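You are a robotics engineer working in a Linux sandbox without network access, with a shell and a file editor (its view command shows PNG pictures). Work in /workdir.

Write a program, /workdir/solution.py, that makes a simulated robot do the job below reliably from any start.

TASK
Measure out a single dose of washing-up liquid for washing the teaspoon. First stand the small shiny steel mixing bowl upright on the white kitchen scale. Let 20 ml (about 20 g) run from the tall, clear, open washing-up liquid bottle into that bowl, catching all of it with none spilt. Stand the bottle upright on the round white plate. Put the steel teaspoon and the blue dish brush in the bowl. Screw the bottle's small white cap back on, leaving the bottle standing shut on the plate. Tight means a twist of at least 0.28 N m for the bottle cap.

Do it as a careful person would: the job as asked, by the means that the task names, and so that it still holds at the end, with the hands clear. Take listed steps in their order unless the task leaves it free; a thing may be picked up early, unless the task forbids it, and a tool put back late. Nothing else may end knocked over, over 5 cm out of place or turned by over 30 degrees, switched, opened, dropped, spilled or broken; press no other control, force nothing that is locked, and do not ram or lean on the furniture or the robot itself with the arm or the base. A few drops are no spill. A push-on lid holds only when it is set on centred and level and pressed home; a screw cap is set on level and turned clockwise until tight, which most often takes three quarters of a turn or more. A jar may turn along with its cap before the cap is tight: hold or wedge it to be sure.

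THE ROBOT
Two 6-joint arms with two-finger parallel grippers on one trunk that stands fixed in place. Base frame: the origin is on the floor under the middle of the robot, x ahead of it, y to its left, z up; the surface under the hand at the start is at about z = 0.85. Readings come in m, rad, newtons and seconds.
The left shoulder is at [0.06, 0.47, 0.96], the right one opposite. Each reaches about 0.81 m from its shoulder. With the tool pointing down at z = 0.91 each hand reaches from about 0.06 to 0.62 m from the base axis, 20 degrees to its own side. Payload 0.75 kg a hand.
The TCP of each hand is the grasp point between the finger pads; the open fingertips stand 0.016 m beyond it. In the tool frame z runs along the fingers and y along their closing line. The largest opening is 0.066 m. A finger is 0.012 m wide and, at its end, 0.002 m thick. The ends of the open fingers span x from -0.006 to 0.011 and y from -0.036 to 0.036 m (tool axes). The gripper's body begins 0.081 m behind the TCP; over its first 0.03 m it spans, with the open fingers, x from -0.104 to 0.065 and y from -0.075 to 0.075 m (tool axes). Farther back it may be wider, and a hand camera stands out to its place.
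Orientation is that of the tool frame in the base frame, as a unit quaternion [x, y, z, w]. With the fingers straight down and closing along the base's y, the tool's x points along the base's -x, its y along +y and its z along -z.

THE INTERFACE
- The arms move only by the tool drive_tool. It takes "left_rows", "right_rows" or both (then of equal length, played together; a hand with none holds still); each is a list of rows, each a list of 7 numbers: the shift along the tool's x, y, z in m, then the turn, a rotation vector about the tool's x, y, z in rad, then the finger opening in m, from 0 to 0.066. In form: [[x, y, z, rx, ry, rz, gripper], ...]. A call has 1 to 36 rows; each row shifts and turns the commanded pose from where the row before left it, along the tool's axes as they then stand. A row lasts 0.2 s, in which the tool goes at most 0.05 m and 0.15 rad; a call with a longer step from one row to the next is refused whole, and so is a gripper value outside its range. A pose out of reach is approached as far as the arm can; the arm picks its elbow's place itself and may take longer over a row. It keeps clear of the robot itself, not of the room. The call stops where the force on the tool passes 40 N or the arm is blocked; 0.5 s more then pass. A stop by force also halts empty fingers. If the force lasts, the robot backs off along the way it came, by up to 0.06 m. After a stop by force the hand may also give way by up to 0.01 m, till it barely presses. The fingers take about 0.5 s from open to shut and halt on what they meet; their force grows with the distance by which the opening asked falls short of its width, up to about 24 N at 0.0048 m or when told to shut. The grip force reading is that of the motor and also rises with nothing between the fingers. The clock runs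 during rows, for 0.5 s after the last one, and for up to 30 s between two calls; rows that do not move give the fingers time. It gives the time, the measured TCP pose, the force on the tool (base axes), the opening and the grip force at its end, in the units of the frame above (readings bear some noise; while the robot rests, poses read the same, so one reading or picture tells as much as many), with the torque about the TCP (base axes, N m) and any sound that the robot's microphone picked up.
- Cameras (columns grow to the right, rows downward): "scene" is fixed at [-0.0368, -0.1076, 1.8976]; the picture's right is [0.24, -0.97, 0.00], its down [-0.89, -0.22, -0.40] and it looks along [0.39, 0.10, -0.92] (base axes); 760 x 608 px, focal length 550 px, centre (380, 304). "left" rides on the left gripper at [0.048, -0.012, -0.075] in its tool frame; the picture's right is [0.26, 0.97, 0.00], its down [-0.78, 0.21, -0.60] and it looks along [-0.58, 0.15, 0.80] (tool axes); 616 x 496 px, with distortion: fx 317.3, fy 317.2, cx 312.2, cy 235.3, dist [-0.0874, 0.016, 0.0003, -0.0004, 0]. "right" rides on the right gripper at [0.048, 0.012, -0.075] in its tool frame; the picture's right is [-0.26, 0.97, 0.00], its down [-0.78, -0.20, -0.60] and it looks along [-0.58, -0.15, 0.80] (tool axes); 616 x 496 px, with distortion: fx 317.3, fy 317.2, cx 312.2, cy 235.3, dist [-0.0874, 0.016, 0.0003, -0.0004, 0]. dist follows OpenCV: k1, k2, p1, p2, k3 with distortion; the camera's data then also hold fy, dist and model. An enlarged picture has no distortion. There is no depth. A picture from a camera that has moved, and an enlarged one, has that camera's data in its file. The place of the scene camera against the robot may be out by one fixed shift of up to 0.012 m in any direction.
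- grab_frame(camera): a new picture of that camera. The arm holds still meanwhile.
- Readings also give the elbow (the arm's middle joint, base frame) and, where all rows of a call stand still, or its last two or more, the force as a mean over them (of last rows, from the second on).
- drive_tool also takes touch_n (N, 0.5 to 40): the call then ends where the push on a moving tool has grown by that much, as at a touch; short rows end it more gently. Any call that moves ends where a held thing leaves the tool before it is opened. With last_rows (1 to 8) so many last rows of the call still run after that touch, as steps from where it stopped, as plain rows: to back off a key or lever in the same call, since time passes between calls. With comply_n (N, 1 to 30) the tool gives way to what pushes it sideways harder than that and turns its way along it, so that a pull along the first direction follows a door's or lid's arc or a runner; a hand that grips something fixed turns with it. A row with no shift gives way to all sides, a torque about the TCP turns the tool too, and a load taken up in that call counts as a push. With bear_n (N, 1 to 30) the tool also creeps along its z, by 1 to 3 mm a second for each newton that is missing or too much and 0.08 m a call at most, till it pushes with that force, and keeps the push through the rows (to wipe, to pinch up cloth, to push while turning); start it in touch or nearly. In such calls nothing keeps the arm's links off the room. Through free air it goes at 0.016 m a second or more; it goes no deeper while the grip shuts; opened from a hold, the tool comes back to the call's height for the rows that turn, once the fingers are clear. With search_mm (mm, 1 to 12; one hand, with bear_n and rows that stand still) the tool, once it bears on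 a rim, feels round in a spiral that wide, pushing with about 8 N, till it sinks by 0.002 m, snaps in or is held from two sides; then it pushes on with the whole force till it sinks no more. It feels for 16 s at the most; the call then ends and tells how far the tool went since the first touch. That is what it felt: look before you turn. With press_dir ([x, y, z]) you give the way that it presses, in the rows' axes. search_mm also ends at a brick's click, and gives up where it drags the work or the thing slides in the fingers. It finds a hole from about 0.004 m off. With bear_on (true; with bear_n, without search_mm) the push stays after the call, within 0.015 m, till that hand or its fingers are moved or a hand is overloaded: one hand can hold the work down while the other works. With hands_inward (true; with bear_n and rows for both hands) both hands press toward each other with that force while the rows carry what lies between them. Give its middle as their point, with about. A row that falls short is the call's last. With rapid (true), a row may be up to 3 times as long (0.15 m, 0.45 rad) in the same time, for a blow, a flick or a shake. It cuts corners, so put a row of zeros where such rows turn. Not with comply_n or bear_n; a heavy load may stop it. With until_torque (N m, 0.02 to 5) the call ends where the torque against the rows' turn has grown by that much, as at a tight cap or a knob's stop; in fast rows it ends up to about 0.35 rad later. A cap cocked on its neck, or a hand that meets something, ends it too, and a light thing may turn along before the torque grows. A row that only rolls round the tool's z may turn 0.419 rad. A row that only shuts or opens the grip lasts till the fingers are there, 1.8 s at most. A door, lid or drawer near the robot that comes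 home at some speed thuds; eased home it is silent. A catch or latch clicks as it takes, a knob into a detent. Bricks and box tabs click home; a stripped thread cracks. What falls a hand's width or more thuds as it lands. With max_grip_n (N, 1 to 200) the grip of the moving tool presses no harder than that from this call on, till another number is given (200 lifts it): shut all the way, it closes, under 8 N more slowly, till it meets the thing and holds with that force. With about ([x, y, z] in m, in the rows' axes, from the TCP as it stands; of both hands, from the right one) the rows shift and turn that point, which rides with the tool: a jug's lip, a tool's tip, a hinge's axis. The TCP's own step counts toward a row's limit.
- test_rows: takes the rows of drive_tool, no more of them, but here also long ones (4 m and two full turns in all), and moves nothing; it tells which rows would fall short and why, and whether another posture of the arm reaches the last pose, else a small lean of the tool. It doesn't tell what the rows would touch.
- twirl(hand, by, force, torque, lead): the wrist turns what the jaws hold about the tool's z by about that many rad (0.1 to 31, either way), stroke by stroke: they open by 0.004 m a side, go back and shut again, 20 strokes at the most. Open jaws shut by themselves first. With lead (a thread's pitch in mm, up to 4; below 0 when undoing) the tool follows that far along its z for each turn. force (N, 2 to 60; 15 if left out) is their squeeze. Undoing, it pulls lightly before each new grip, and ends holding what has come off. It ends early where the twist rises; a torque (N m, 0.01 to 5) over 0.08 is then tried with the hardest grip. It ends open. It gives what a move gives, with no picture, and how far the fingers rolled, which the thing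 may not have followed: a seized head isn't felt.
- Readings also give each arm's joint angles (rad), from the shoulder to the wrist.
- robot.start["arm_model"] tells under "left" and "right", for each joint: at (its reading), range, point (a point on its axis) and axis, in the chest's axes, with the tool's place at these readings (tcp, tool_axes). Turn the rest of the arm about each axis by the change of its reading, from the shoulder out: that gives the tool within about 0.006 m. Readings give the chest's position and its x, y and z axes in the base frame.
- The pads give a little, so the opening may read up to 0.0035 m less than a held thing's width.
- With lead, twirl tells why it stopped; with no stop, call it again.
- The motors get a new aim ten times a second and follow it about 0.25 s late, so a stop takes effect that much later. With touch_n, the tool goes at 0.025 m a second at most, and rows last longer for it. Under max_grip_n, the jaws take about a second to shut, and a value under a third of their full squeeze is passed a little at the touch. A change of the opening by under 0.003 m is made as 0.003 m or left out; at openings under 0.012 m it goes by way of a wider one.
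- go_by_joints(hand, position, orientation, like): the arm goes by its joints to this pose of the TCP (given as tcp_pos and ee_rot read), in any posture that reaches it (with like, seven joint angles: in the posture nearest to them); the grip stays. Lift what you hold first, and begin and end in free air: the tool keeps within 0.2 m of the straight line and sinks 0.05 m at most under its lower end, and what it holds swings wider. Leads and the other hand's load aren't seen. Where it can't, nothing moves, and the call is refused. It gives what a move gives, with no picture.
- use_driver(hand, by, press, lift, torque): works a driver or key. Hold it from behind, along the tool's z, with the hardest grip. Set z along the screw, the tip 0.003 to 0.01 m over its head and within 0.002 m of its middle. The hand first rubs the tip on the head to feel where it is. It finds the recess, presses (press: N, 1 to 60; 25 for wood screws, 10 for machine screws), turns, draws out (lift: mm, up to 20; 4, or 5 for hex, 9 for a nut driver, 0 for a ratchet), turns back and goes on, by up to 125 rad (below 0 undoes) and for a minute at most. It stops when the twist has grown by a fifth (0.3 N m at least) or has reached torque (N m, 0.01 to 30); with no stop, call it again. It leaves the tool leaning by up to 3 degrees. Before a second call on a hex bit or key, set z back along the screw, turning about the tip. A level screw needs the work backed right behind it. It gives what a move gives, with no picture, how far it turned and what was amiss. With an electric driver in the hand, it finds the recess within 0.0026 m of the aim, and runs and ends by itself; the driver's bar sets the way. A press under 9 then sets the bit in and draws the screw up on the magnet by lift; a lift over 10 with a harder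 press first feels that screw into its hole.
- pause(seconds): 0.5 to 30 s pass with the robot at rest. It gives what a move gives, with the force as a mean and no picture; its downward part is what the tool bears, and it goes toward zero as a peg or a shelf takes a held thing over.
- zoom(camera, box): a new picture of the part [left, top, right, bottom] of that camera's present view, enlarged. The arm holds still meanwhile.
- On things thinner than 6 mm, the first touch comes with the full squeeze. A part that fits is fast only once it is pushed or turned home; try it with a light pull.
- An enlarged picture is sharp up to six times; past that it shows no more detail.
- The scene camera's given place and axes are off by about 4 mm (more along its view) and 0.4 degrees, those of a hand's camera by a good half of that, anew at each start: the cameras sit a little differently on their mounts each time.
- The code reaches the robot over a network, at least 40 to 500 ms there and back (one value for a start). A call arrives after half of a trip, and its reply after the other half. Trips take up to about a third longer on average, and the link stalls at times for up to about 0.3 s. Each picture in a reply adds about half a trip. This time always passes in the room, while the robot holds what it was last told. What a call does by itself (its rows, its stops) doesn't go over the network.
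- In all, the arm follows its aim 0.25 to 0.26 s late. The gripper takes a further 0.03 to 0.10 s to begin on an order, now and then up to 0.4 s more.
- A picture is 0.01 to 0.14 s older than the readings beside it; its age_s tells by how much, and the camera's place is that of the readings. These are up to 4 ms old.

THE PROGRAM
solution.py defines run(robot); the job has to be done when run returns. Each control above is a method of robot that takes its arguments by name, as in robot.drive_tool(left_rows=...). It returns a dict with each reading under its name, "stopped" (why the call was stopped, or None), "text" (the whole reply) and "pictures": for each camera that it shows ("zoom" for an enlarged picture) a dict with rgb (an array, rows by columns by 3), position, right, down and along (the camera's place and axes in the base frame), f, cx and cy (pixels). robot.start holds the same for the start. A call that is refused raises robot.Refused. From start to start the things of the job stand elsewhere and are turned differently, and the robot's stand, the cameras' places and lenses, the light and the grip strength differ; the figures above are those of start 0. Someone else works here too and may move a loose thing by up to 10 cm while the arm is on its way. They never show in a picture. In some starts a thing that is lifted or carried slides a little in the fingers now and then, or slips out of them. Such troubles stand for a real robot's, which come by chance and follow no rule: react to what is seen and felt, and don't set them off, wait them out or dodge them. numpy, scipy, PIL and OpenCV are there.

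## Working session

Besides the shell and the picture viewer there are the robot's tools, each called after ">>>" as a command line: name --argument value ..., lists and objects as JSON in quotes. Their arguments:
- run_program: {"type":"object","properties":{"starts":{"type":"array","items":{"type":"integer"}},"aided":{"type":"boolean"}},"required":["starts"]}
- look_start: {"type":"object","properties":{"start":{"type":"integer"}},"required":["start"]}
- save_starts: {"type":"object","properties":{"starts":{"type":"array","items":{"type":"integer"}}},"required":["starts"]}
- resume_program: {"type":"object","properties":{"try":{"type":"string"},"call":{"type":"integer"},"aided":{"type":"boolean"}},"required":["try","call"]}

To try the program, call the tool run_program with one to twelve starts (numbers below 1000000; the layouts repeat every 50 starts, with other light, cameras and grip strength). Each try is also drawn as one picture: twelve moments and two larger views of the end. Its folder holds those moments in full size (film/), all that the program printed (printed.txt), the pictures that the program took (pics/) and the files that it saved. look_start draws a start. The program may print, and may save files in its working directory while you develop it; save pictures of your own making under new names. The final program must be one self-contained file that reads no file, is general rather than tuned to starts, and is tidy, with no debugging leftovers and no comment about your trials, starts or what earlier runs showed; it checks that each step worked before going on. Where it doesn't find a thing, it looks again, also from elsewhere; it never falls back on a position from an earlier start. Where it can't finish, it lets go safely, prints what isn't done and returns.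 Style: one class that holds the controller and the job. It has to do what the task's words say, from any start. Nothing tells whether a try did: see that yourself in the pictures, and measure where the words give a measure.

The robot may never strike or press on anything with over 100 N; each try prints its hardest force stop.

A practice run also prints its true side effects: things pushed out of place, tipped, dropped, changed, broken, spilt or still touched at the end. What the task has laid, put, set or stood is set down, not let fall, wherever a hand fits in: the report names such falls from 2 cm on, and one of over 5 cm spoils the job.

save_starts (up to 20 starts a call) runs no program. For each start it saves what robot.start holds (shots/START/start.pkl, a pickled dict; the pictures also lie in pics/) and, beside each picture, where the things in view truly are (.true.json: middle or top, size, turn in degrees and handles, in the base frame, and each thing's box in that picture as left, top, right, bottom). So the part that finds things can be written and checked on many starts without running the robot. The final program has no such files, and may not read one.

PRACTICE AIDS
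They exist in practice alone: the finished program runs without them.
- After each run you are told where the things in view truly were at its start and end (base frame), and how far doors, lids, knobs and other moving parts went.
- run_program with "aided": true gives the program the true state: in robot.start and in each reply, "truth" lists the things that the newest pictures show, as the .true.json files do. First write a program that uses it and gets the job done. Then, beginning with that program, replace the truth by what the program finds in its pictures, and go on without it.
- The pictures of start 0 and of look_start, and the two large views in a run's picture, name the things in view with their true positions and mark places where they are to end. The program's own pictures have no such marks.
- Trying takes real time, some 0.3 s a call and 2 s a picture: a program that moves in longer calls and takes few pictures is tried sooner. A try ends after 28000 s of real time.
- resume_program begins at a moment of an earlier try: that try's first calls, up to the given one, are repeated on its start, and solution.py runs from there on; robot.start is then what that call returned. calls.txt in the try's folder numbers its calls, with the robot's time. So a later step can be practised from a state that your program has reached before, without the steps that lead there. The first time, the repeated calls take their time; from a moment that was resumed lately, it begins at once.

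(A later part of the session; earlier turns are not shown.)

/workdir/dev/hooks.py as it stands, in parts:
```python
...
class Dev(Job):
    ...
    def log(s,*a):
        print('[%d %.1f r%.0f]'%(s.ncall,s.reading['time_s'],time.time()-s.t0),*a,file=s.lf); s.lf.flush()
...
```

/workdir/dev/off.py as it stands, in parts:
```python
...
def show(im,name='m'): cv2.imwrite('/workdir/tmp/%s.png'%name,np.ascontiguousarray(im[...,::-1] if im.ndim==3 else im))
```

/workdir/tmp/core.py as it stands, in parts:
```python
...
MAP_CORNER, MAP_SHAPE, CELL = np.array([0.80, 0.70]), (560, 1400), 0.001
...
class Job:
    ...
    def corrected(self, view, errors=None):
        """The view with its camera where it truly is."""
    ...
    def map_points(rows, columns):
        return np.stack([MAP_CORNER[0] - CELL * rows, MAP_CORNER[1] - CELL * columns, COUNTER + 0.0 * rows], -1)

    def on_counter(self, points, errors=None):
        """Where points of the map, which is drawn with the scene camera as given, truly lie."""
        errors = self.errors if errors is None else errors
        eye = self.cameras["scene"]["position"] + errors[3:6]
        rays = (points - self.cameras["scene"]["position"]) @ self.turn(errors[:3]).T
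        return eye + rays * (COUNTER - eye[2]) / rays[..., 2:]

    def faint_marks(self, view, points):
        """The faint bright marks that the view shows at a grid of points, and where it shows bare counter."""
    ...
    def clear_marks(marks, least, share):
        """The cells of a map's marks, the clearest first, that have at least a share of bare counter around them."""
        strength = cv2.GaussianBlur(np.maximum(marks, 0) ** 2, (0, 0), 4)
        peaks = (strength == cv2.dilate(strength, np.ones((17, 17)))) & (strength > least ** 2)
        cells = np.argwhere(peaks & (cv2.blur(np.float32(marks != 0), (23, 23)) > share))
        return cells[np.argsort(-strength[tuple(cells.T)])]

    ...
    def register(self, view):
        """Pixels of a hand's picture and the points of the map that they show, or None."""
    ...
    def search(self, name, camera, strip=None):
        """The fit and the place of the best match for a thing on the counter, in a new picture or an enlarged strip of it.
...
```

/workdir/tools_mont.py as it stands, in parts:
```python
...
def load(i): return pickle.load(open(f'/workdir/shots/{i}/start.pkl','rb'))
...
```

```bash
cd /workdir; sed -n 126,168p runs/061_start277/log.txt | cut -c1-210; sed -n 140,182p runs/061_start277/calls.txt | tr '\n' ';'; ls runs/061_start277/pics | sed -n 60,130p | tr '\n' ' '; cat dev/hooks.py
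```

```text
[134 279.7 r324]   drive 45 r p [ 0.6577 -0.0323  1.0614] err [-0.1 -1.4 -1.6] [ 0.3  0.3 -0.3] q [ 0.76  0.85  0.9  -1.86  0.53  1.91] F [-12.9, -12.9, 1.2] T [0.04, 0.28, 0.45] gap 0.0403 33
[135 279.7 r326] LOCATE bowl scene fit 0.68 OK [0.6144 0.1313 0.868  0.0049] moved 0.0 off [-4.6  4.3]  v135_scene.pkl 1.4s
[135 279.7 r326]   choose cost 0.00 best 0.00 4 q [ 0.66  0.04  1.64 -0.    1.29  0.01] room 0.122 0.0s
[136 286.7 r331]   drive 26 l p [0.3788 0.2221 1.0319] err [ 0.2 -0.1  3.9] [-0.2 -0.8  0.2] q [ 0.67  0.03  1.64 -0.01  1.28  0.02] F [-2.6, 2.5, 3.0] T [0.23, 0.45, 0.0] gap 0.0660 0
[141 292.2 r338] WEIGH 173 q6 109.54
[142 296.5 r345]   drive 13 r p [ 0.6577 -0.0317  1.0484] err [-0.2 -0.8 -4.6] [ 0.6  0.6 -0.4] q [ 0.77  0.86  0.91 -1.9   0.54  0.75] F [2.1, 1.7, 3.0] T [0.24, 0.12, 0.01] gap 0.0389 29
[143 297.7 r347]   drive 1 r p [ 0.6578 -0.0314  1.0501] err [-0.3 -1.3 -3.2] [-0.1  0.2 -0.3] q [ 0.76  0.86  0.91 -1.91  0.54  0.74] F [-15.6, -12.3, 0.3] T [0.2, 0.1, -0.08] gap 0.0389 30
[146 301.1 r352] WEIGH 173 q6 42.97
[147 304.5 r354]   drive 9 r p [ 0.6582 -0.0308  1.0513] err [-0.5  0.5 -0.2] [0.4 0.2 0.1] q [ 0.76  0.86  0.9  -1.92  0.54  0.61] F [-11.5, -10.2, -0.4] T [0.03, -0.14, -0.27] gap 0.0389 29
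[148 304.5 r356] WEIGH 173 q6 34.72
[149 307.6 r358]   drive 8 r p [ 0.6584 -0.0306  1.0516] err [-0.4  0.1  1.1] [0.7 0.2 0.1] q [ 0.76  0.86  0.9  -1.92  0.54  0.59] F [-10.1, -7.2, 0.3] T [0.25, 0.08, -0.06] gap 0.0389 29
[150 307.6 r359] WEIGH 173 q6 34.03
[151 310.8 r362]   drive 8 r p [ 0.6588 -0.0307  1.0527] err [ 0.1 -0.5  1.8] [ 0.6  0.1 -0.1] q [ 0.76  0.87  0.9  -1.91  0.54  0.57] F [1.7, 1.6, -0.4] T [0.11, -0.1, -0.18] gap 0.0389 29
[152 310.8 r363] WEIGH 173 q6 32.42
[153 313.9 r365]   drive 8 r p [ 0.659  -0.0304  1.0529] err [-0.2 -0.3  1.1] [ 0.4 -0.   0.1] q [ 0.76  0.87  0.9  -1.92  0.54  0.55] F [-7.3, -5.6, 0.6] T [0.2, 0.11, -0.03] gap 0.0389 30
[154 313.9 r367] WEIGH 173 q6 31.56
[155 317.0 r370]   drive 8 r p [ 0.6592 -0.031   1.0518] err [ 0.1 -1.2 -0.4] [ 0.4  0.3 -0.3] q [ 0.76  0.87  0.9  -1.91  0.54  0.52] F [-1.0, 0.2, -1.1] T [0.07, -0.12, -0.22] gap 0.0389 29
[156 317.0 r371] WEIGH 173 q6 29.96
[157 320.0 r373]   drive 8 r p [ 0.6591 -0.0308  1.0517] err [-1.   0.8 -0. ] [ 0.1 -0.1  0.2] q [ 0.76  0.87  0.9  -1.92  0.54  0.51] F [-1.7, -1.0, -0.4] T [0.16, 0.02, -0.1] gap 0.0389 29
[158 320.0 r374] WEIGH 173 q6 29.16
[159 323.1 r377]   drive 8 r p [ 0.6595 -0.0313  1.0505] err [-0.6 -0.3 -0.9] [-0.1  0.3 -0.2] q [ 0.76  0.87  0.9  -1.91  0.54  0.47] F [-11.1, -10.1, -1.6] T [0.0, -0.12, -0.05] gap 0.0389 29
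[160 323.1 r378] WEIGH 173 q6 26.92
[161 326.1 r392]   drive 7 r p [ 0.6594 -0.0309  1.0513] err [-0.8  0.9  0.8] [-0.2 -0.3  0.1] q [ 0.76  0.87  0.9  -1.91  0.54  0.46] F [-8.2, -7.3, 1.4] T [0.13, 0.13, 0.12] gap 0.0379 32
[162 326.1 r397] WEIGH 173 q6 26.35
[163 329.2 r402]   drive 8 r p [ 0.6596 -0.0309  1.0508] err [-0.7  0.6 -0.8] [ 0.1  0.2 -0. ] q [ 0.76  0.87  0.9  -1.91  0.54  0.44] F [0.9, 0.9, 0.5] T [0.18, 0.08, -0.16] gap 0.0379 32
[164 329.2 r404] WEIGH 173 q6 25.32
[165 332.3 r409]   drive 8 r p [ 0.6594 -0.031   1.0498] err [-1.   0.4 -0.2] [0.2 0.  0.2] q [ 0.76  0.87  0.9  -1.91  0.54  0.43] F [6.1, 4.8, -1.2] T [0.07, -0.08, -0.05] gap 0.0379 32
[166 332.3 r412] WEIGH 173 q6 24.46
[167 335.4 r417]   drive 8 r p [ 0.6592 -0.0307  1.0496] err [-1.   0.2 -0.2] [-0.2 -0.   0. ] q [ 0.76  0.87  0.9  -1.92  0.54  0.4 ] F [-1.6, -3.4, -1.6] T [-0.01, -0.05, 0.15] gap 0.0379 32
[168 335.4 r419] WEIGH 173 q6 22.85
[169 338.3 r424]   drive 7 r p [ 0.6594 -0.0312  1.0482] err [-0.6 -0.2 -0.9] [ 0.4  0.3 -0.1] q [ 0.76  0.87  0.9  -1.91  0.54  0.38] F [5.3, 5.4, -1.1] T [0.13, 0.05, -0.01] gap 0.0379 32
[170 338.3 r426] WEIGH 173 q6 21.82
[171 341.6 r431]   drive 8 r p [ 0.6592 -0.0307  1.0483] err [-0.9  0.5 -0.1] [ 0.2 -0.1  0.1] q [ 0.76  0.87  0.9  -1.92  0.54  0.37] F [7.2, 5.3, -0.5] T [0.15, 0.14, 0.11] gap 0.0379 32
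[172 341.6 r433] WEIGH 173 q6 21.37
[173 344.7 r450]   drive 8 r p [ 0.6596 -0.0313  1.0482] err [-0.3 -0.4  0.7] [-0.1  0.1 -0.3] q [ 0.76  0.87  0.9  -1.91  0.54  0.32] F [-14.2, -11.5, -1.3] T [-0.08, -0.16, -0.06] gap 0.0379 32
[174 344.7 r453] WEIGH 173 q6 18.56
[175 347.6 r485]   drive 7 r p [ 0.6594 -0.0308  1.049 ] err [-0.8  0.9  0.7] [-0.5 -0.3  0.1] q [ 0.76  0.87  0.9  -1.91  0.54  0.31] F [-2.3, -2.7, -0.4] T [0.08, 0.12, 0.2] gap 0.0377 31
[180 354.7 r548] WEIGH 197 q6 17.93
[181 357.3 r566]   drive 5 r p [ 0.6586 -0.0313  1.0404] err [  0.7  -0.4 -12.6] [-1.3  0.6 -0.2] q [ 0.76  0.87  0.92 -1.91  0.54  0.73] F [9.4, 8.2, -7.4] T [-0.01, -0.2, -0.37] gap 0.0377 32
[183 363.4 r598]   drive 13 r p [ 0.6593 -0.0294  1.0527] err [  1.4   1.5 -10.3] [-1.2  0.5 -0.1] q [ 0.76  0.87  0.88 -1.86  0.53  1.89] F [-1.1, -0.2, -8.1] T [-0.09, -0.14, -0.18] gap 0.0377 32
[186 367.0 r604] WEIGH 198 q6 108.23
[187 374.0 r610]   drive 26 l p [0.2013 0.6291 1.1602] err [ 1.3 -0.9  0.2] [-0.2 -0.5 -0.6] q [-0.85 -0.43  1.65  0.01  1.92 -0.01] F [6.8, 7.3, 7.3] T [0.33, -0.38, -0.02] gap 0.0660 0
[187 374.0 r610] SAVED dose at call 187
140 292.2 s pause;141 292.6 s zoom;142 296.5 s drive_tool;143 297.7 s drive_tool;144 298.1 s zoom;145 301.1 s pause;146 301.5 s zoom;147 304.5 s drive_tool;148 304.9 s zoom;149 307.6 s drive_tool;150 308.1 s zoom;151 310.8 s drive_tool;152 311.2 s zoom;153 313.9 s drive_tool;154 314.3 s zoom;155 317.0 s drive_tool;156 317.3 s zoom;157 320.0 s drive_tool;158 320.4 s zoom;159 323.1 s drive_tool;160 323.5 s zoom;161 326.1 s drive_tool;162 326.5 s zoom;163 329.2 s drive_tool;164 329.6 s zoom;165 332.3 s drive_tool;166 332.7 s zoom;167 335.4 s drive_tool;168 335.8 s zoom;169 338.3 s drive_tool;170 338.8 s zoom;171 341.6 s drive_tool;172 342.0 s zoom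;173 344.7 s drive_tool;174 345.1 s zoom;175 347.6 s drive_tool;176 348.0 s zoom;177 351.2 s pause;178 351.6 s zoom;179 354.7 s pause;180 355.1 s zoom;181 357.3 s drive_tool;182 359.7 s pause;061_zoom.png 062_scene.json 062_scene.png 063_zoom.json 063_zoom.png 065_scene.json 065_scene.png 066_zoom.json 066_zoom.png 068_scene.json 068_scene.png 069_zoom.json 069_zoom.png 070_zoom.json 070_zoom.png 071_zoom.json 071_zoom.png 075_left.json 075_left.png 100_zoom.json 100_zoom.png 101_zoom.json 101_zoom.png 104_right.json 104_right.png 119_zoom.json 119_zoom.png 123_right.json 123_right.png 146_right.json 146_right.png 149_zoom.json 149_zoom.png 150_zoom.json 150_zoom.png 153_zoom.json 153_zoom.png 162_zoom.json 162_zoom.png 165_left.json 165_left.png 166_zoom.json 166_zoom.png 168_zoom.json 168_zoom.png 172_zoom.json 172_zoom.png 174_zoom.json 174_zoom.png 176_zoom.json 176_zoom.png 178_zoom.json 178_zoom.png 180_zoom.json 180_zoom.png 183_zoom.json 183_zoom.png 185_zoom.json 185_zoom.png 187_zoom.json 187_zoom.png 189_zoom.json 189_zoom.png 191_zoom.json 191_zoom.png 193_zoom.json 193_zoom.png 196_zoom.json 196_zoom.png 198_zoom.json 198_zoom.png 

import pickle, time, os, json, traceback
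np.set_printoptions(precision=4, suppress=True, linewidth=220)
NAMES={'scale':'kitchen scale pan','plate':'side plate','bowl':'steel mixing bowl','bottle':'washing-up liquid bottle','cap':'bottle cap','spoon':'teaspoon','brush':'dish brush'}
class Dev(Job):
    def __init__(s, robot, state=None):
        s.lf=open('log.txt','w'); s.nv=0; s.truth={}; s.now={}; s.t0=time.time(); s.ncall=0; s.notes=[]; s.skip=0; s.nstep=0
        if state:
            s.robot=robot; s.reading=dict(robot.start); s.__dict__.update(pickle.load(open('/workdir/runs/'+state+'.pkl','rb'))); s.skip=s.nstep; s.nstep=0; s.notes=[]
        else: super().__init__(robot); s.note_truth(robot.start)
    def log(s,*a):
        print('[%d %.1f r%.0f]'%(s.ncall,s.reading['time_s'],time.time()-s.t0),*a,file=s.lf); s.lf.flush()
    def note_truth(s,o):
        t=o.get('truth') or []
        if isinstance(t,dict): t=t.get('things',[])
        s.now={a['name']:a for a in t}; s.truth.update(s.now)
    def ask(s,control,**k):
        try: o=super().ask(control,**k)
        except s.robot.Refused as e: s.ncall+=1; s.log('REFUSED',control,str(e)[:300]); raise
        s.ncall+=1
        if control in('grab_frame','zoom'): s.note_truth(o)
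        extra={a:b for a,b in k.items() if not a.endswith('rows') and a not in('position','orientation','like','box','camera')}
        if o.get('stopped'): s.notes.append('stop@%d'%s.ncall)
        if o.get('stopped') or (extra and control not in('go_by_joints','pause')): s.log('   call',control,extra,'stopped:',str(o.get('stopped'))[:100],'|',' ; '.join(l for l in o['text'].split('\n') if not l.startswith(('left','right','time_s','chest','truth','stopped')))[:300])
        for l in o['text'].split('\n'):
            if 'sound' in l.lower() or 'heard' in l.lower() or 'microphone' in l.lower(): s.log('SOUND',l[:200])
        return o
    def view(s,camera,picture):
        v=super().view(camera,picture); s.nv+=1; v['n']=s.nv; v['file']='v%03d_%s.pkl'%(s.ncall,camera); s.lastfile=v['file']
        if picture is (s.robot.start.get('pictures') or {}).get(camera): return v
        pickle.dump(dict(view=v,errors=s.errors.copy(),truth=s.now,all=dict(s.truth),found=dict(s.found),obstacles=dict(s.obstacles),held=dict(s.held),load=dict(s.load),grip=dict(s.grip),reading={k:a for k,a in s.reading.items() if k not in('pictures','arm_model','text','truth')}),open(v['file'],'wb'))
        return v
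    def state(s,h,aim=None):
        p,R=s.pose(h); L=s.reading
        e='' if aim is None else 'err %s %s'%(((p-aim[0])*1e3).round(1),(s.turn_vector(R@aim[1].T)/DEG).round(1))
        return '%s p %s %s q %s F %s T %s gap %.4f %.0f'%(h[0],p,e,s.joints(h).round(2),L[h+'_wrist_force'],L[h+'_ft_torque'],L[h+'_finger_gap'],L[h+'_grasp_force'])
    def drive(s,h,path,*a,**k):
        r=super().drive(h,path,*a,**k); s.log('  drive',len(path),s.state(h,s.forward(h,path[-1]))); return r
    def choose(s,h,options,*a,**k):
        t=time.time(); options=list(options)
        try: q,poses=super().choose(h,options,*a,**k)
        except RuntimeError: s.log('  choose NONE of',len(options),'%.1fs'%(time.time()-t)); raise
        s.log('  choose cost %.2f best %.2f'%(next(c for c,p in options if p is poses),min(c for c,p in options)),len(options),'q',q.round(2),'room %.3f'%s.clearance(h,s.trace(h,poses,q) or [q],a[0] if a else ()),'%.1fs'%(time.time()-t)); return q,poses
    def fingers(s,h,o):
        super().fingers(h,o); s.log('  fingers',round(o,4),s.state(h))
    def learn_from(s,v):
        t=time.time(); r=super().learn_from(v); e=s.errors; k=6+12*HANDS.index(v['camera'])
        s.log('learn',v['camera'],r,[(len(a[1]),round(float(np.abs(s.mark_misses(a,e)).mean()),2)) for a in s.sightings[-4:]] if r else '','scene',(e[:3]/DEG).round(2),(e[3:6]*1e3).round(1),'zeros',(e[k:k+6]/DEG).round(2),'mount',(e[k+6:k+9]/DEG).round(2),(e[k+9:k+12]*1e3).round(1),'%.1fs'%(time.time()-t)); return r
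    def off(s,name,p):
        t=s.now.get(NAMES[name])
        if not t: return ''
        c=t.get('centre') or t['top']
        return 'off %s %s'%(((p[:2]-c[:2])*1e3).round(1),'%.1f'%(s.wrap(p[3]-t['yaw']*DEG,PERIODS[name])/DEG) if len(p)>3 and name in('bottle','spoon','brush') else '')
    def locate(s,name,view,near,*a):
        t=time.time(); f,p=super().locate(name,view,near,*a)
        s.log('LOCATE',name,view['camera'],'fit %.2f'%f,'OK' if f>CERTAIN[name] else 'ok' if f+EXPECTED>CERTAIN[name] else 'LOW',p,'moved %.1f'%(s.apart(p,near)*1e3),s.off(name,p),s.lastfile,'%.1fs'%(time.time()-t)); return f,p
    def search(s,name,camera,strip=None):
        s.log("SEARCH",name,camera,strip)
        if s.nstep>1: s.notes.append('search:%s/%s'%(name,camera))
        return super().search(name,camera,strip)
    def tell(s,*names):
        s.log('   TRUTH',[(n,[s.truth.get(NAMES[n],{}).get(k) for k in('centre','yaw','tilt')],NAMES[n] in s.now) for n in names])
    def find_mouth(s,rough,axes):
        m=super().find_mouth(rough,axes); s.log('MOUTH rough',rough,'standing',s.found['bottle'],'found',m,s.off('bottle',m),s.lastfile); s.tell('bottle','cap'); return m
    def find_held_cap(s):
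        o=super().find_held_cap(); p,R=s.pose('right'); s.log('HELDCAP',o,'planned',s.held['right'][1],s.off('cap',p+R@o),s.lastfile); return o
    def weigh(s,view,last=None):
        w=super().weigh(view,last); s.log('WEIGH',w,'q6 %.2f'%(s.joints('right')[5]/DEG)); return w
    def roll(s,h,a,**k):
        super().roll(h,a,**k); s.log('ROLL %.2f'%a,'q6 %.2f'%s.joints(h)[5],'Tz %.2f left %.2f'%(s.reading['right_ft_torque'][2],s.reading['left_ft_torque'][2]),'p',s.pose(h)[0],'gap %.4f'%s.gap(h))
        if k: s.notes.append('spiral')
    def regrip_cap(s):
        s.log('REGRIP'); super().regrip_cap()
    def clear(s,h):
        try: super().clear(h)
        except Exception as e: s.log('CLEAR FAILED',h,traceback.format_exc()); s.notes.append('clearfail'); raise
    def attempt(s,step):
        s.nstep+=1
        if s.nstep<=s.skip: return None
        def logged():
            s.log('==== STEP',step.__name__)
            try: return step()
            except Exception as e:
                s.log('MISHAP',step.__name__,traceback.format_exc()); s.notes.append('%s@%d:%s'%(step.__name__,s.ncall,str(e)[:50])); raise
        r=super().attempt(logged)
        d={k:v for k,v in s.__dict__.items() if k not in('robot','lf','reading','t0')}
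        pickle.dump(d,open('state_%s.pkl'%step.__name__,'wb')); s.log('SAVED',step.__name__,'at call',s.ncall)
        return r
    def do(s):
        try: super().do()
        finally: print('g',s.weight,s.empty_weight,' '.join(s.notes)[:400]); s.log('END',s.notes)
```

```bash
cd /workdir; for k in 251 283 113; do echo == $k; awk '/STEP dose/,/STEP stand_bottle/' runs/061_start$k/log.txt | grep -A1 "drive . r\|drive 13 r" | grep -v "^--" | sed 's/err.*gap/gap/; s/ p \[.*\]  *gap/ gap/' | awk '{if($4=="WEIGH") printf "W%s q%s | ",$5,$7; else printf "%s g%s ",$3,$(NF-1)}'; echo; done; cat runs/061_start277/film/*.txt 2>/dev/null | head; ls runs/061_start277/film; ./py - <<'E'
import json,glob,numpy as np
from PIL import Image
fs=sorted(glob.glob('runs/061_start277/pics/*_zoom.png'))
fs=[f for f in fs if 166<=int(f.split('/')[-1][:3])<=215]
print([f.split('/')[-1][:3] for f in fs])
W=Image.new('RGB',(7*200,3*160))
for k,f in enumerate(fs[:21]): W.paste(Image.open(f).resize((200,160)),(k%7*200,k//7*160))
W.save('tmp/m.png')
E
```

```text
== 251
r339] g0.0660 r340] g0.0660 r340] g0.0660 r341] g0.0403 r343] g0.0403 r343] g0.033 r344] g0.0403 r346] gv171_scene.pkl r361] g0.0403 W173 q-120.00 | r368] g0.0403 W173 q-128.02 | r371] g0.0403 W173 q-130.14 | r375] g0.0403 W173 q-131.00 | r378] g0.0403 W173 q-131.92 | r381] g0.0403 W173 q-132.95 | r384] g0.0403 W173 q-134.21 | r387] g0.0403 W173 q-135.13 | r390] g0.0403 W173 q-136.62 | r398] g0.0403 W173 q-137.30 | r421] g0.0403 W173 q-138.91 | r438] g0.0403 W173 q-139.82 | r456] g0.0403 W173 q-140.74 | r471] g0.0403 W173 q-142.63 | r489] g0.0403 W175 q-143.32 | r523] g0.0403 W180 q-143.95 | r558] g0.0403 W183 q-143.95 | r587] g0.0403 W187 q-143.61 | r616] g0.0403 W191 q-143.83 | r648] g0.0403 W194 q-143.20 | r666] g0.0403 r699] g0.0403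 W194 q-54.74 | 
== 283
r267] g0.0661 r268] g0.0403 r269] g0.0403 r269] g0.033 r290] g0.0403 W173 q57.32 | r296] g0.0403 W173 q49.41 | r299] g0.0403 W173 q48.96 | r301] g0.0403 W173 q47.41 | r304] g0.0403 W173 q46.61 | r307] g0.0403 W173 q45.12 | r310] g0.0403 W173 q43.91 | r315] g0.0403 W173 q42.25 | r324] g0.0403 W173 q41.62 | r333] g0.0403 W173 q40.71 | r342] g0.0403 W173 q38.70 | r349] g0.0403 W173 q37.33 | r358] g0.0403 W173 q36.92 | r374] g0.0403 W179 q35.43 | r409] g0.0403 W184 q36.12 | r448] g0.0403 W188 q36.35 | r483] g0.0403 W190 q36.92 | r519] g0.0403 W192 q36.64 | r540] g0.0403 r591] g0.0403 W192 q125.85 | 
== 113
r293] g0.0656 r294] g0.0656 r295] g0.0404 r296] g0.0404 r296] g0.033 r318] g0.0404 r318] g0.0404 r319] g0.0404 r320] g0.0404 W173 q60.25 | r326] g0.0404 W173 q52.46 | r329] g0.0404 W173 q51.43 | r332] g0.0404 W173 q49.94 | r336] g0.0404 W173 q49.36 | r338] g0.0404 W173 q47.64 | r342] g0.0404 W173 q46.56 | r345] g0.0404 W173 q45.64 | r348] g0.0404 W173 q43.75 | r350] g0.0404 W173 q43.52 | r361] g0.0404 W173 q41.63 | r377] g0.0404 W173 q39.85 | r392] g0.0404 W173 q39.05 | r405] g0.0404 W173 q38.36 | r423] g0.0404 W173 q36.76 | r446] g0.0404 W177 q35.96 | r484] g0.0404 W182 q36.36 | r521] g0.0404 W186 q36.47 | r555] g0.0404 W189 q36.36 | r583] g0.0404 W192 q36.64 | r610] g0.0404 r655] g0.0404 W192 q127.74 | 
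00_0s.png
01_17s.png
02_47s.png
03_93s.png
04_113s.png
05_156s.png
06_211s.png
07_296s.png
08_374s.png
09_523s.png
10_613s.png
11_715s.png
['166', '168', '172', '174', '176', '178', '180', '183', '185', '187', '189', '191', '193', '196', '198', '200', '202', '204', '206', '209', '211', '215']
```

View /workdir/tmp/m.png

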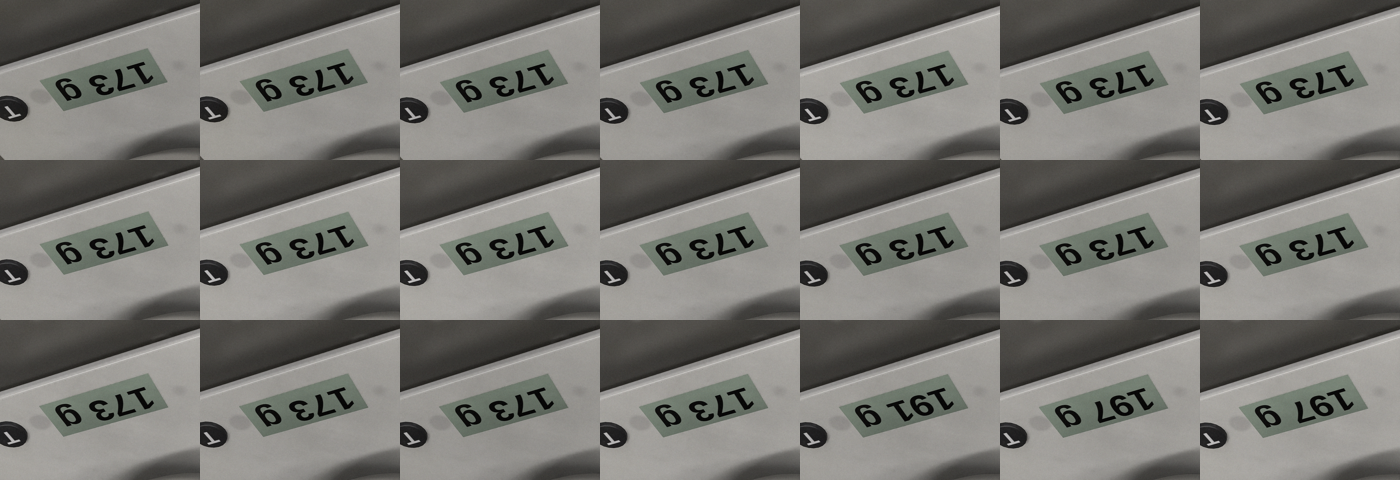

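```bash
cd /workdir; cat > tmp/q1.py <<'E'
import pickle,glob,numpy as np,sys
from scipy.spatial.transform import Rotation
np.set_printoptions(precision=1,suppress=True)
for f in sorted(glob.glob('runs/%s/v*.pkl'%sys.argv[1])):
    n=int(f.split('/v')[-1].split('_')[0])
    if not int(sys.argv[2])<=n<=int(sys.argv[3]): continue
    d=pickle.load(open(f,'rb')); t=d['truth'].get('washing-up liquid bottle')
    if t and 'right' in d['held']:
        r=d['reading']; R=Rotation.from_quat(r['right_ee_rot']).as_matrix()
        print(f[-16:],'rel',(np.array(t['centre'])-r['right_tcp_pos'])@R*1e3,'tilt',t['tilt'],'yaw',t['yaw'],'gap',r['right_finger_gap'],'tool x z',R[2,0].round(3))
E
./py tmp/q1.py 061_start277 120 210; echo;  ./py tmp/q1.py 061_start283 90 200; sed -n 169,192p runs/061_start277/log.txt | cut -c1-200 | sed 's/err.*gap/gap/'; grep -l "" runs/0[45]*/log.txt | wc -l
```

```text
7/v135_scene.pkl rel [  4.1  16.9 -11.7] tilt 1 yaw -168.0 gap 0.0403 tool x z -1.0
77/v138_left.pkl rel [  2.3  17.  -12. ] tilt 1 yaw -168.0 gap 0.0403 tool x z -1.0
77/v139_left.pkl rel [  2.3  17.  -12. ] tilt 1 yaw -168.0 gap 0.0403 tool x z -1.0
77/v141_left.pkl rel [  3.   16.8 -12.1] tilt 1 yaw -168.0 gap 0.0403 tool x z -1.0
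77/v144_left.pkl rel [-12.    4.2 -14.8] tilt 70 yaw -167.0 gap 0.0389 tool x z -0.362
77/v146_left.pkl rel [-11.2   5.3 -15.2] tilt 70 yaw -167.0 gap 0.0389 tool x z -0.364
77/v148_left.pkl rel [-11.6   3.4 -14.4] tilt 78 yaw -166.0 gap 0.0389 tool x z -0.229
77/v150_left.pkl rel [-11.7   2.5 -14.6] tilt 78 yaw -166.0 gap 0.0389 tool x z -0.214
77/v152_left.pkl rel [-11.9   2.4 -15. ] tilt 80 yaw -166.0 gap 0.0389 tool x z -0.197
77/v154_left.pkl rel [-12.6   2.5 -15. ] tilt 81 yaw -166.0 gap 0.0389 tool x z -0.174
77/v156_left.pkl rel [-12.2   2.1 -14.2] tilt 82 yaw -166.0 gap 0.0389 tool x z -0.154
77/v158_left.pkl rel [-12.    1.7 -14.3] tilt 83 yaw -166.0 gap 0.0389 tool x z -0.133
77/v160_left.pkl rel [-12.5   1.2 -14.5] tilt 85 yaw -166.0 gap 0.0389 tool x z -0.103
77/v162_left.pkl rel [-11.9   0.8 -17.7] tilt 85 yaw -165.0 gap 0.0379 tool x z -0.088
77/v164_left.pkl rel [-11.9   1.1 -17.8] tilt 86 yaw -165.0 gap 0.0379 tool x z -0.074
77/v166_left.pkl rel [-12.    0.9 -17.7] tilt 88 yaw -165.0 gap 0.0379 tool x z -0.052
77/v168_left.pkl rel [-11.7   0.2 -17.5] tilt 89 yaw -164.0 gap 0.0379 tool x z -0.02
77/v170_left.pkl rel [-12.1  -0.2 -17.7] tilt 90 yaw -164.0 gap 0.0379 tool x z -0.01
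77/v172_left.pkl rel [-11.8  -0.3 -17.5] tilt 91 yaw -164.0 gap 0.0379 tool x z 0.01
77/v174_left.pkl rel [-12.3  -0.9 -17.7] tilt 93 yaw -164.0 gap 0.0379 tool x z 0.045
77/v176_left.pkl rel [-11.8  -1.3 -17.7] tilt 94 yaw -164.0 gap 0.0377 tool x z 0.061
77/v178_left.pkl rel [-11.9  -1.3 -17.8] tilt 94 yaw -164.0 gap 0.0377 tool x z 0.061
77/v180_left.pkl rel [-11.9  -1.4 -17.9] tilt 94 yaw -164.0 gap 0.0377 tool x z 0.061
77/v184_left.pkl rel [  1.2  16.3 -17.5] tilt 1 yaw -171.0 gap 0.0377 tool x z -1.0
77/v186_left.pkl rel [  3.   17.1 -17.3] tilt 1 yaw -170.0 gap 0.0377 tool x z -1.0
7/v189_scene.pkl rel [  2.8   3.2 -22.2] tilt 5 yaw 114.0 gap 0.0372 tool x z -0.999

3/v108_scene.pkl rel [ 10.   10.2 -13.6] tilt 1 yaw 15.0 gap 0.0403 tool x z -1.0
83/v111_left.pkl rel [  9.8  10.7 -13.3] tilt 1 yaw 15.0 gap 0.0403 tool x z -0.999
83/v112_left.pkl rel [  9.8  10.7 -13.3] tilt 1 yaw 15.0 gap 0.0403 tool x z -0.999
83/v114_left.pkl rel [  9.8  10.7 -12.9] tilt 1 yaw 15.0 gap 0.0403 tool x z -0.999
83/v116_left.pkl rel [ -2.4   8.5 -13.8] tilt 71 yaw 15.0 gap 0.0403 tool x z -0.322
83/v118_left.pkl rel [ -2.7   8.3 -13.8] tilt 71 yaw 15.0 gap 0.0403 tool x z -0.314
83/v120_left.pkl rel [ -4.3   7.5 -13.1] tilt 79 yaw 15.0 gap 0.0403 tool x z -0.18
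83/v122_left.pkl rel [ -4.6   6.8 -13.8] tilt 79 yaw 15.0 gap 0.0403 tool x z -0.165
83/v124_left.pkl rel [ -4.2   7.  -13.8] tilt 81 yaw 15.0 gap 0.0403 tool x z -0.143
83/v126_left.pkl rel [ -4.8   6.9 -13.5] tilt 82 yaw 15.0 gap 0.0403 tool x z -0.124
83/v128_left.pkl rel [ -4.5   6.7 -13.6] tilt 83 yaw 15.0 gap 0.0403 tool x z -0.103
83/v130_left.pkl rel [ -5.    6.8 -13.6] tilt 84 yaw 15.0 gap 0.0403 tool x z -0.08
83/v132_left.pkl rel [ -5.3   6.2 -13.6] tilt 86 yaw 15.0 gap 0.0403 tool x z -0.05
83/v134_left.pkl rel [ -5.    6.3 -13.5] tilt 87 yaw 15.0 gap 0.0403 tool x z -0.036
83/v136_left.pkl rel [ -4.6   6.  -13.5] tilt 88 yaw 16.0 gap 0.0403 tool x z -0.017
83/v138_left.pkl rel [ -5.2   5.9 -13. ] tilt 90 yaw 15.0 gap 0.0403 tool x z 0.009
83/v140_left.pkl rel [ -5.3   5.7 -13.2] tilt 91 yaw 15.0 gap 0.0403 tool x z 0.03
83/v142_left.pkl rel [ -5.5   5.4 -14. ] tilt 92 yaw 15.0 gap 0.0403 tool x z 0.047
83/v144_left.pkl rel [ -5.7   5.3 -13.8] tilt 93 yaw 15.0 gap 0.0403 tool x z 0.071
83/v146_left.pkl rel [ -5.6   5.1 -13.8] tilt 93 yaw 15.0 gap 0.0403 tool x z 0.071
83/v148_left.pkl rel [ -5.6   4.9 -13.8] tilt 93 yaw 15.0 gap 0.0403 tool x z 0.071
83/v150_left.pkl rel [ -5.5   5.2 -12.9] tilt 92 yaw 15.0 gap 0.0403 tool x z 0.058
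83/v152_left.pkl rel [ -5.6   4.8 -12.8] tilt 92 yaw 15.0 gap 0.0403 tool x z 0.058
83/v154_left.pkl rel [ -5.7   4.5 -12.8] tilt 92 yaw 15.0 gap 0.0403 tool x z 0.058
83/v156_left.pkl rel [ -4.9   4.6 -13.1] tilt 92 yaw 15.0 gap 0.0403 tool x z 0.057
83/v158_left.pkl rel [ -4.8   4.7 -13.1] tilt 92 yaw 15.0 gap 0.0403 tool x z 0.057
83/v160_left.pkl rel [ -5.7   4.6 -12.9] tilt 92 yaw 15.0 gap 0.0403 tool x z 0.057
83/v162_left.pkl rel [ -5.4   5.  -13.8] tilt 92 yaw 15.0 gap 0.0403 tool x z 0.054
83/v164_left.pkl rel [ -5.5   5.2 -13.8] tilt 92 yaw 15.0 gap 0.0403 tool x z 0.054
83/v166_left.pkl rel [ -5.7   4.8 -13.7] tilt 92 yaw 15.0 gap 0.0403 tool x z 0.054
83/v168_left.pkl rel [ -5.1   4.9 -13. ] tilt 92 yaw 15.0 gap 0.0403 tool x z 0.054
83/v170_left.pkl rel [ -5.2   4.9 -13.1] tilt 92 yaw 15.0 gap 0.0403 tool x z 0.054
83/v174_left.pkl rel [ 10.1  10.3 -13.6] tilt 1 yaw 15.0 gap 0.0403 tool x z -1.0
83/v176_left.pkl rel [  9.8  10.4 -13.7] tilt 1 yaw 15.0 gap 0.0403 tool x z -1.0
3/v179_scene.pkl rel [ 15.1   0.2 -11.5] tilt 4 yaw -55.0 gap 0.0403 tool x z -0.999
[187 374.0 r610] ==== STEP stand_bottle
[187 374.0 r610]   choose cost 0.19 best 0.01 72 q [ 1.02  0.44  1.59 -1.33  2.02  2.09] room 0.061 0.0s
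[188 378.6 r615]   drive 18 r p [ 0.3939 -0.2584  1.0669] gap 0.0372 30
[189 378.6 r617] LOCATE plate scene fit 0.54 OK [ 0.3921 -0.2557  0.85   -0.    ] moved 1.1 off [1.1 1.3]  v189_scene.pkl 1.7s
[190 380.6 r618]   drive 2 r p [ 0.3927 -0.2593  1.0454] gap 0.0372 30
[191 381.8 r620]   drive 1 r p [ 0.3927 -0.2593  1.0416] gap 0.0372 30
[192 382.9 r621]   drive 1 r p [ 0.3929 -0.2589  1.0386] gap 0.0372 30
[193 384.0 r622]   drive 1 r p [ 0.3933 -0.2586  1.036 ] gap 0.0372 30
[194 385.2 r623]   drive 1 r p [ 0.3934 -0.2585  1.0331] gap 0.0372 30
[195 386.3 r624]   drive 1 r p [ 0.394  -0.2586  1.0305] gap 0.0372 30
[196 387.4 r625]   drive 1 r p [ 0.3941 -0.2585  1.0279] gap 0.0372 30
[197 388.5 r626]   drive 1 r p [ 0.3938 -0.259   1.0249] gap 0.0372 30
[198 389.6 r627]   drive 1 r p [ 0.3938 -0.2591  1.022 ] gap 0.0372 30
[199 390.7 r628]   drive 1 r p [ 0.394  -0.2591  1.0189] gap 0.0372 30
[200 391.8 r629]   drive 1 r p [ 0.3942 -0.2592  1.0161] gap 0.0372 30
[201 392.9 r630]   drive 1 r p [ 0.3939 -0.2594  1.0127] gap 0.0372 30
[202 394.1 r631]   drive 1 r p [ 0.3944 -0.2597  1.0115] gap 0.0372 30
[203 395.2 r633]   drive 1 r p [ 0.3947 -0.2601  1.0113] gap 0.0372 30
[204 396.9 r634]   fingers 0.1032 r p [ 0.3954 -0.2599  1.0081]  q [ 1.02  0.55  1.65 -1.27  1.97  2.27] F [0.6, 2.3, 4.5] T [-0.35, -0.17, -0.24] gap 0.0660 0
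[205 399.5 r636]   drive 8 r p [ 0.353  -0.1888  1.0081] gap 0.0660 0
[207 410.4 r644]   drive 41 r p [ 0.1982 -0.6304  1.158 ] gap 0.0660 0
[208 410.4 r645] LOCATE plate scene fit 0.91 OK [ 0.3913 -0.255   0.85   -0.    ] moved 1.0 off [0.3 2. ]  v208_scene.pkl 1.7s
[209 410.4 r647] LOCATE bottle scene fit 0.55 OK [ 0.3951 -0.2571  0.856  -1.1799] moved 2.4 off [1.1 1.9] -1.6 v209_scene.pkl 1.7s
[209 410.4 r647] SAVED stand_bottle at call 209
60
```

```bash
cd /workdir; cat > tmp/q2.py <<'E'
import glob,re
n=0
for f in sorted(glob.glob('runs/0[3-6]*/log.txt')):
    L=open(f).read().split('\n'); on=False; out=[]; gaps=[]; last=None; w=None
    for l in L:
        if 'STEP dose' in l: on=True; last=None
        elif '==== STEP' in l: on=False
        if not on: continue
        m=re.search(r'drive \d+ r .*gap ([\d.]+) (\d+)',l)
        if m and int(m[2])>10 and .03<float(m[1])<.045:
            g=float(m[1])
            if last is not None and abs(g-last)>.00015: out.append('g%.1f>%.1f'%(last*1e3,g*1e3)); gaps.append(1)
            last=g
        m=re.search(r'WEIGH (\d+)',l)
        if m:
            if m[1]!=w: out.append(m[1])
            else: out.append('.')
            w=m[1]
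    n+=w is not None
    if gaps and w: print(f[5:-8],' '.join(out).replace('. ','.'))
print(n)
E
./py tmp/q2.py
```

```text
036_start105 173 ...........g40.7>39.5 .177 181 184 187 g39.5>39.1 190 193 .201 207 212 214 ....217 218 219 225 228 232 234
036_start107 173 .............174 177 180 183 188 190 191 192 193 194 198 204 209 212 g40.5>40.1 214 ......218 226 233 236
036_start128 g39.5>39.2 173 .............175 179 182 g39.2>38.8 185 190 192 .194 195 199 204 210 213 214 ....215 219 ..226 .238 g38.8>38.5 239
036_start138 173 .............177 182 184 188 192 193 .196 202 207 210 212 214 ...215 .219 .224 .231 g40.4>40.0 233
036_start22 173 g40.3>40.0 ............175 177 179 183 185 190 193 194 199 205 210 213 ....214 215 216 ..222 .229 232
036_start35 173 ............175 g40.5>40.3 179 181 184 188 192 193 .199 204 208 212 214 ....220 223 228 234 236
038_start165 173 ...............174 177 181 184 g40.7>40.5 187 192 193 .
038_start168 173 ....g40.4>38.9 ..........174 177 181 186 189 192 194 .
038_start171 173 .............174 176 180 g40.6>40.3 184 189 191 193 .
046_start200 173 ............g40.2>40.0 .176 181 185 188 191 193 .
046_start207 173 ............g40.5>39.3 ..177 180 183 187 191 192 193
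046_start208 g40.3>39.0 173 .............g39.0>38.7 .178 183 187 190 192 g38.7>37.7 .
046_start217 g40.6>40.3 173 ..............175 180 184 187 190 192 .
046_start220 173 .............174 g40.7>40.3 178 183 187 190 193 .
047_start226 g39.3>38.4 173 ..............177 181 182 186 190 192 193
047_start230 g39.9>40.1 173 g40.1>39.9 ..............174 177 180 184 188 191 193 .
047_start232 173 ..............175 179 183 g40.5>40.3 187 191 193 .
058_start115 g39.8>39.1 173 ..............177 182 185 188 192 .
058_start138 173 .....g40.0>39.2 .........176 179 182 185 190 193 .
058_start226 173 ..............177 g39.8>39.6 181 186 187 190 192 g39.6>38.0 .
058_start253 173 .............175 178 182 186 189 192 g39.3>39.1 .
058_start262 g40.5>40.3 173 ..............176 180 184 187 191 193 194
058_start266 173 g40.7>40.3 ......g40.3>38.9 ....g38.9>38.5 ....177 182 185 191 193 .
058_start56 173 .g40.6>40.3 ..............180 185 188 190 192 .
061_start138 173 g39.6>39.2 ..............176 179 182 186 189 192 .
061_start268 173 .............176 181 g40.6>40.3 185 187 190 193 .
061_start277 173 g40.3>38.9 ........g38.9>37.9 .......g37.9>37.7 197 198
66
```

```bash
cd /workdir; grep "learn right" runs/061_start286/log.txt | cut -c1-190 | awk '{printf "%s %s | ",$1,$6}'; echo; grep "learn right True" runs/061_start286/log.txt | cut -c1-250; cat dev/off.py; ./py - <<'E'
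import pickle,glob,numpy as np
from PIL import Image
W=Image.new('RGB',(4*400,3*322))
for k,n in enumerate([35,38,41,44,47,50,53,56,59,62]):
    W.paste(Image.fromarray(pickle.load(open('runs/061_start286/v%03d_right.pkl'%n,'rb'))['view']['rgb']).resize((400,322)),(k%4*400,k//4*322))
for k,n in enumerate([23,26]):
    W.paste(Image.fromarray(pickle.load(open('runs/061_start286/v%03d_left.pkl'%n,'rb'))['view']['rgb']).resize((400,322)),((k+2)*400,2*322))
W.save('tmp/m.png')
E
```

```text
[35 True | [38 False | [41 False | [44 False | [47 False | [50 False | [53 False | [56 False | [59 False | [62 False | [92 False | [95 False | [98 False | [101 False | [104 False | [107 False | [110 False | [113 False | [116 False | [119 True | [149 False | [152 False | [155 True | [158 False | [161 False | [164 False | [167 False | [170 False | [173 False | [176 False | [206 False | [209 False | [212 False | [215 False | [218 False | [221 False | [224 False | [227 False | [230 False | [233 False | 
[35 60.3 r79] learn right True [(30, 0.22), (20, 0.23), (14, 0.2), (12, 0.3)] scene [ 0.06 -0.08 -0.04] [0.1 2.7 0.5] zeros [ 0.29 -0.    0.07 -2.24  1.09 -1.87] mount [ 0.01 -0.01  0.02] [-0.7 -1.3 -0.3] 3.3s
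[119 235.1 r266] learn right True [(10, 0.39), (18, 0.29), (16, 0.33), (11, 0.24)] scene [-0.04 -0.07  0.01] [1.  5.3 1. ] zeros [ 1.18 -0.04  0.12 -3.18  0.97 -1.03] mount [-0.15 -0.09  0.15] [-0.6 -1.5 -0.3] 1.1s
[155 301.6 r324] learn right True [(11, 0.21), (15, 0.28), (27, 0.21), (10, 0.25)] scene [-0.05 -0.07  0.04] [1.6 5.2 2.4] zeros [ 0.86 -0.11  0.23 -3.1   0.8  -1.43] mount [-0.19 -0.11  0.13] [-0.5 -1.6 -0.3] 1.3s
"""offline helpers: a Job without a robot"""
import sys,glob,pickle,numpy as np,cv2,os,time
sys.path.insert(0,'/workdir')
from tools_mont import load,truth,mont
src=''.join(open(f).read() for f in sorted(glob.glob('/workdir/src/[a-y]_*.py')))
open('/workdir/tmp/core_mod.py','w').write(src); sys.path.insert(0,'/workdir/tmp')
from core_mod import *
np.set_printoptions(precision=4, suppress=True, linewidth=220)
class NoRobot:
    class Refused(Exception): pass
    def __init__(s,start): s.start=start
def job(i=0): return Job(NoRobot(load(i)))
def P(f): return pickle.load(open(f,'rb'))
def show(im,name='m'): cv2.imwrite('/workdir/tmp/%s.png'%name,np.ascontiguousarray(im[...,::-1] if im.ndim==3 else im))
```

View /workdir/tmp/m.png

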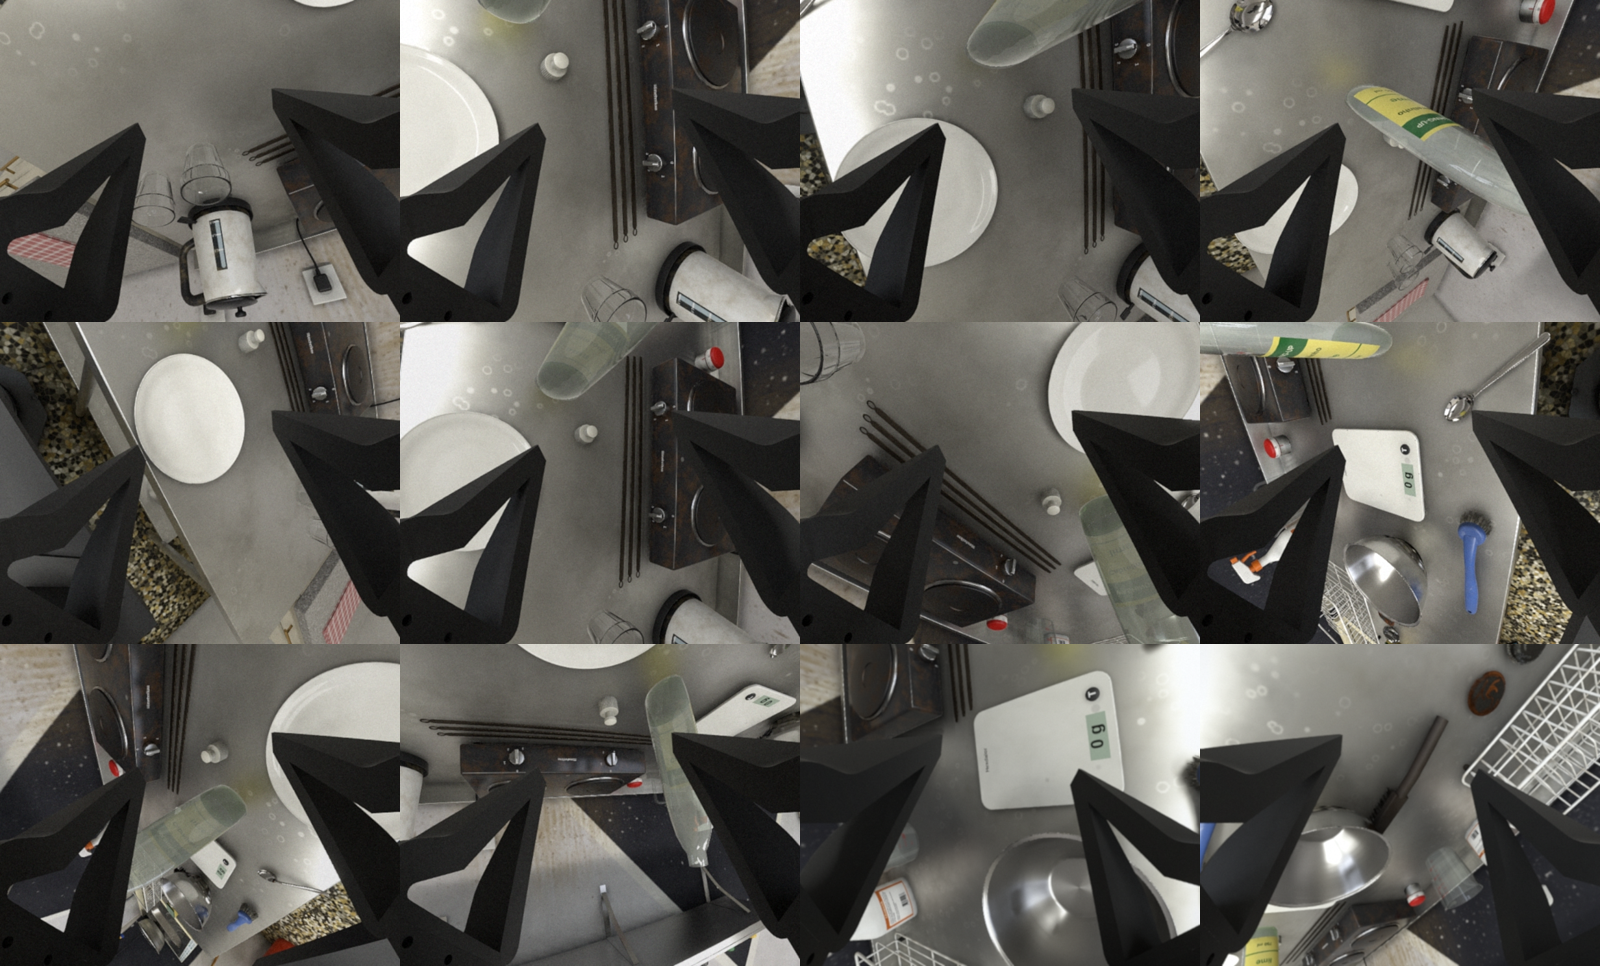

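```bash
cd /workdir; cat > tmp/q3.py <<'E'
from dev.off import *
R='runs/061_start286/'
s=job(0); s.__dict__.update(P(R+'state_survey.pkl'))
print(len(s.sightings),[a[0]['camera'][0] for a in s.sightings])
final=s.errors.copy()
def img(m): return np.clip(128+m*2000,0,255).astype(np.uint8)
rows=[img(s.marks)]
cells=s.clear_marks(s.marks,0.011,0.97); print(len(cells))
rows[0]=cv2.cvtColor(rows[0],cv2.COLOR_GRAY2RGB)
for i,j in cells: cv2.circle(rows[0],(int(j),int(i)),11,(255,0,0),1)
for n in (41,50):
    d=P(R+'v%03d_right.pkl'%n); v=d['view']
    m,_=s.faint_marks(s.corrected(v),s.on_counter(s.map_points(*np.indices(MAP_SHAPE))))
    im=cv2.cvtColor(img(m),cv2.COLOR_GRAY2RGB); c=s.clear_marks(m,0.006,0.8)
    for i,j in c[:70]: cv2.circle(im,(int(j),int(i)),11,(255,0,0),1)
    rows.append(im[100:]); print(n,len(c),s.register(v) is not None)
show(np.vstack(rows))
E
./py tmp/q3.py
```

```text
19 ['l', 'l', 'l', 'l', 'r', 'l', 'l', 'l', 'l', 'r', 'l', 'l', 'l', 'l', 'r', 'l', 'l', 'l', 'l']
81
41 150 False
50 170 False
```

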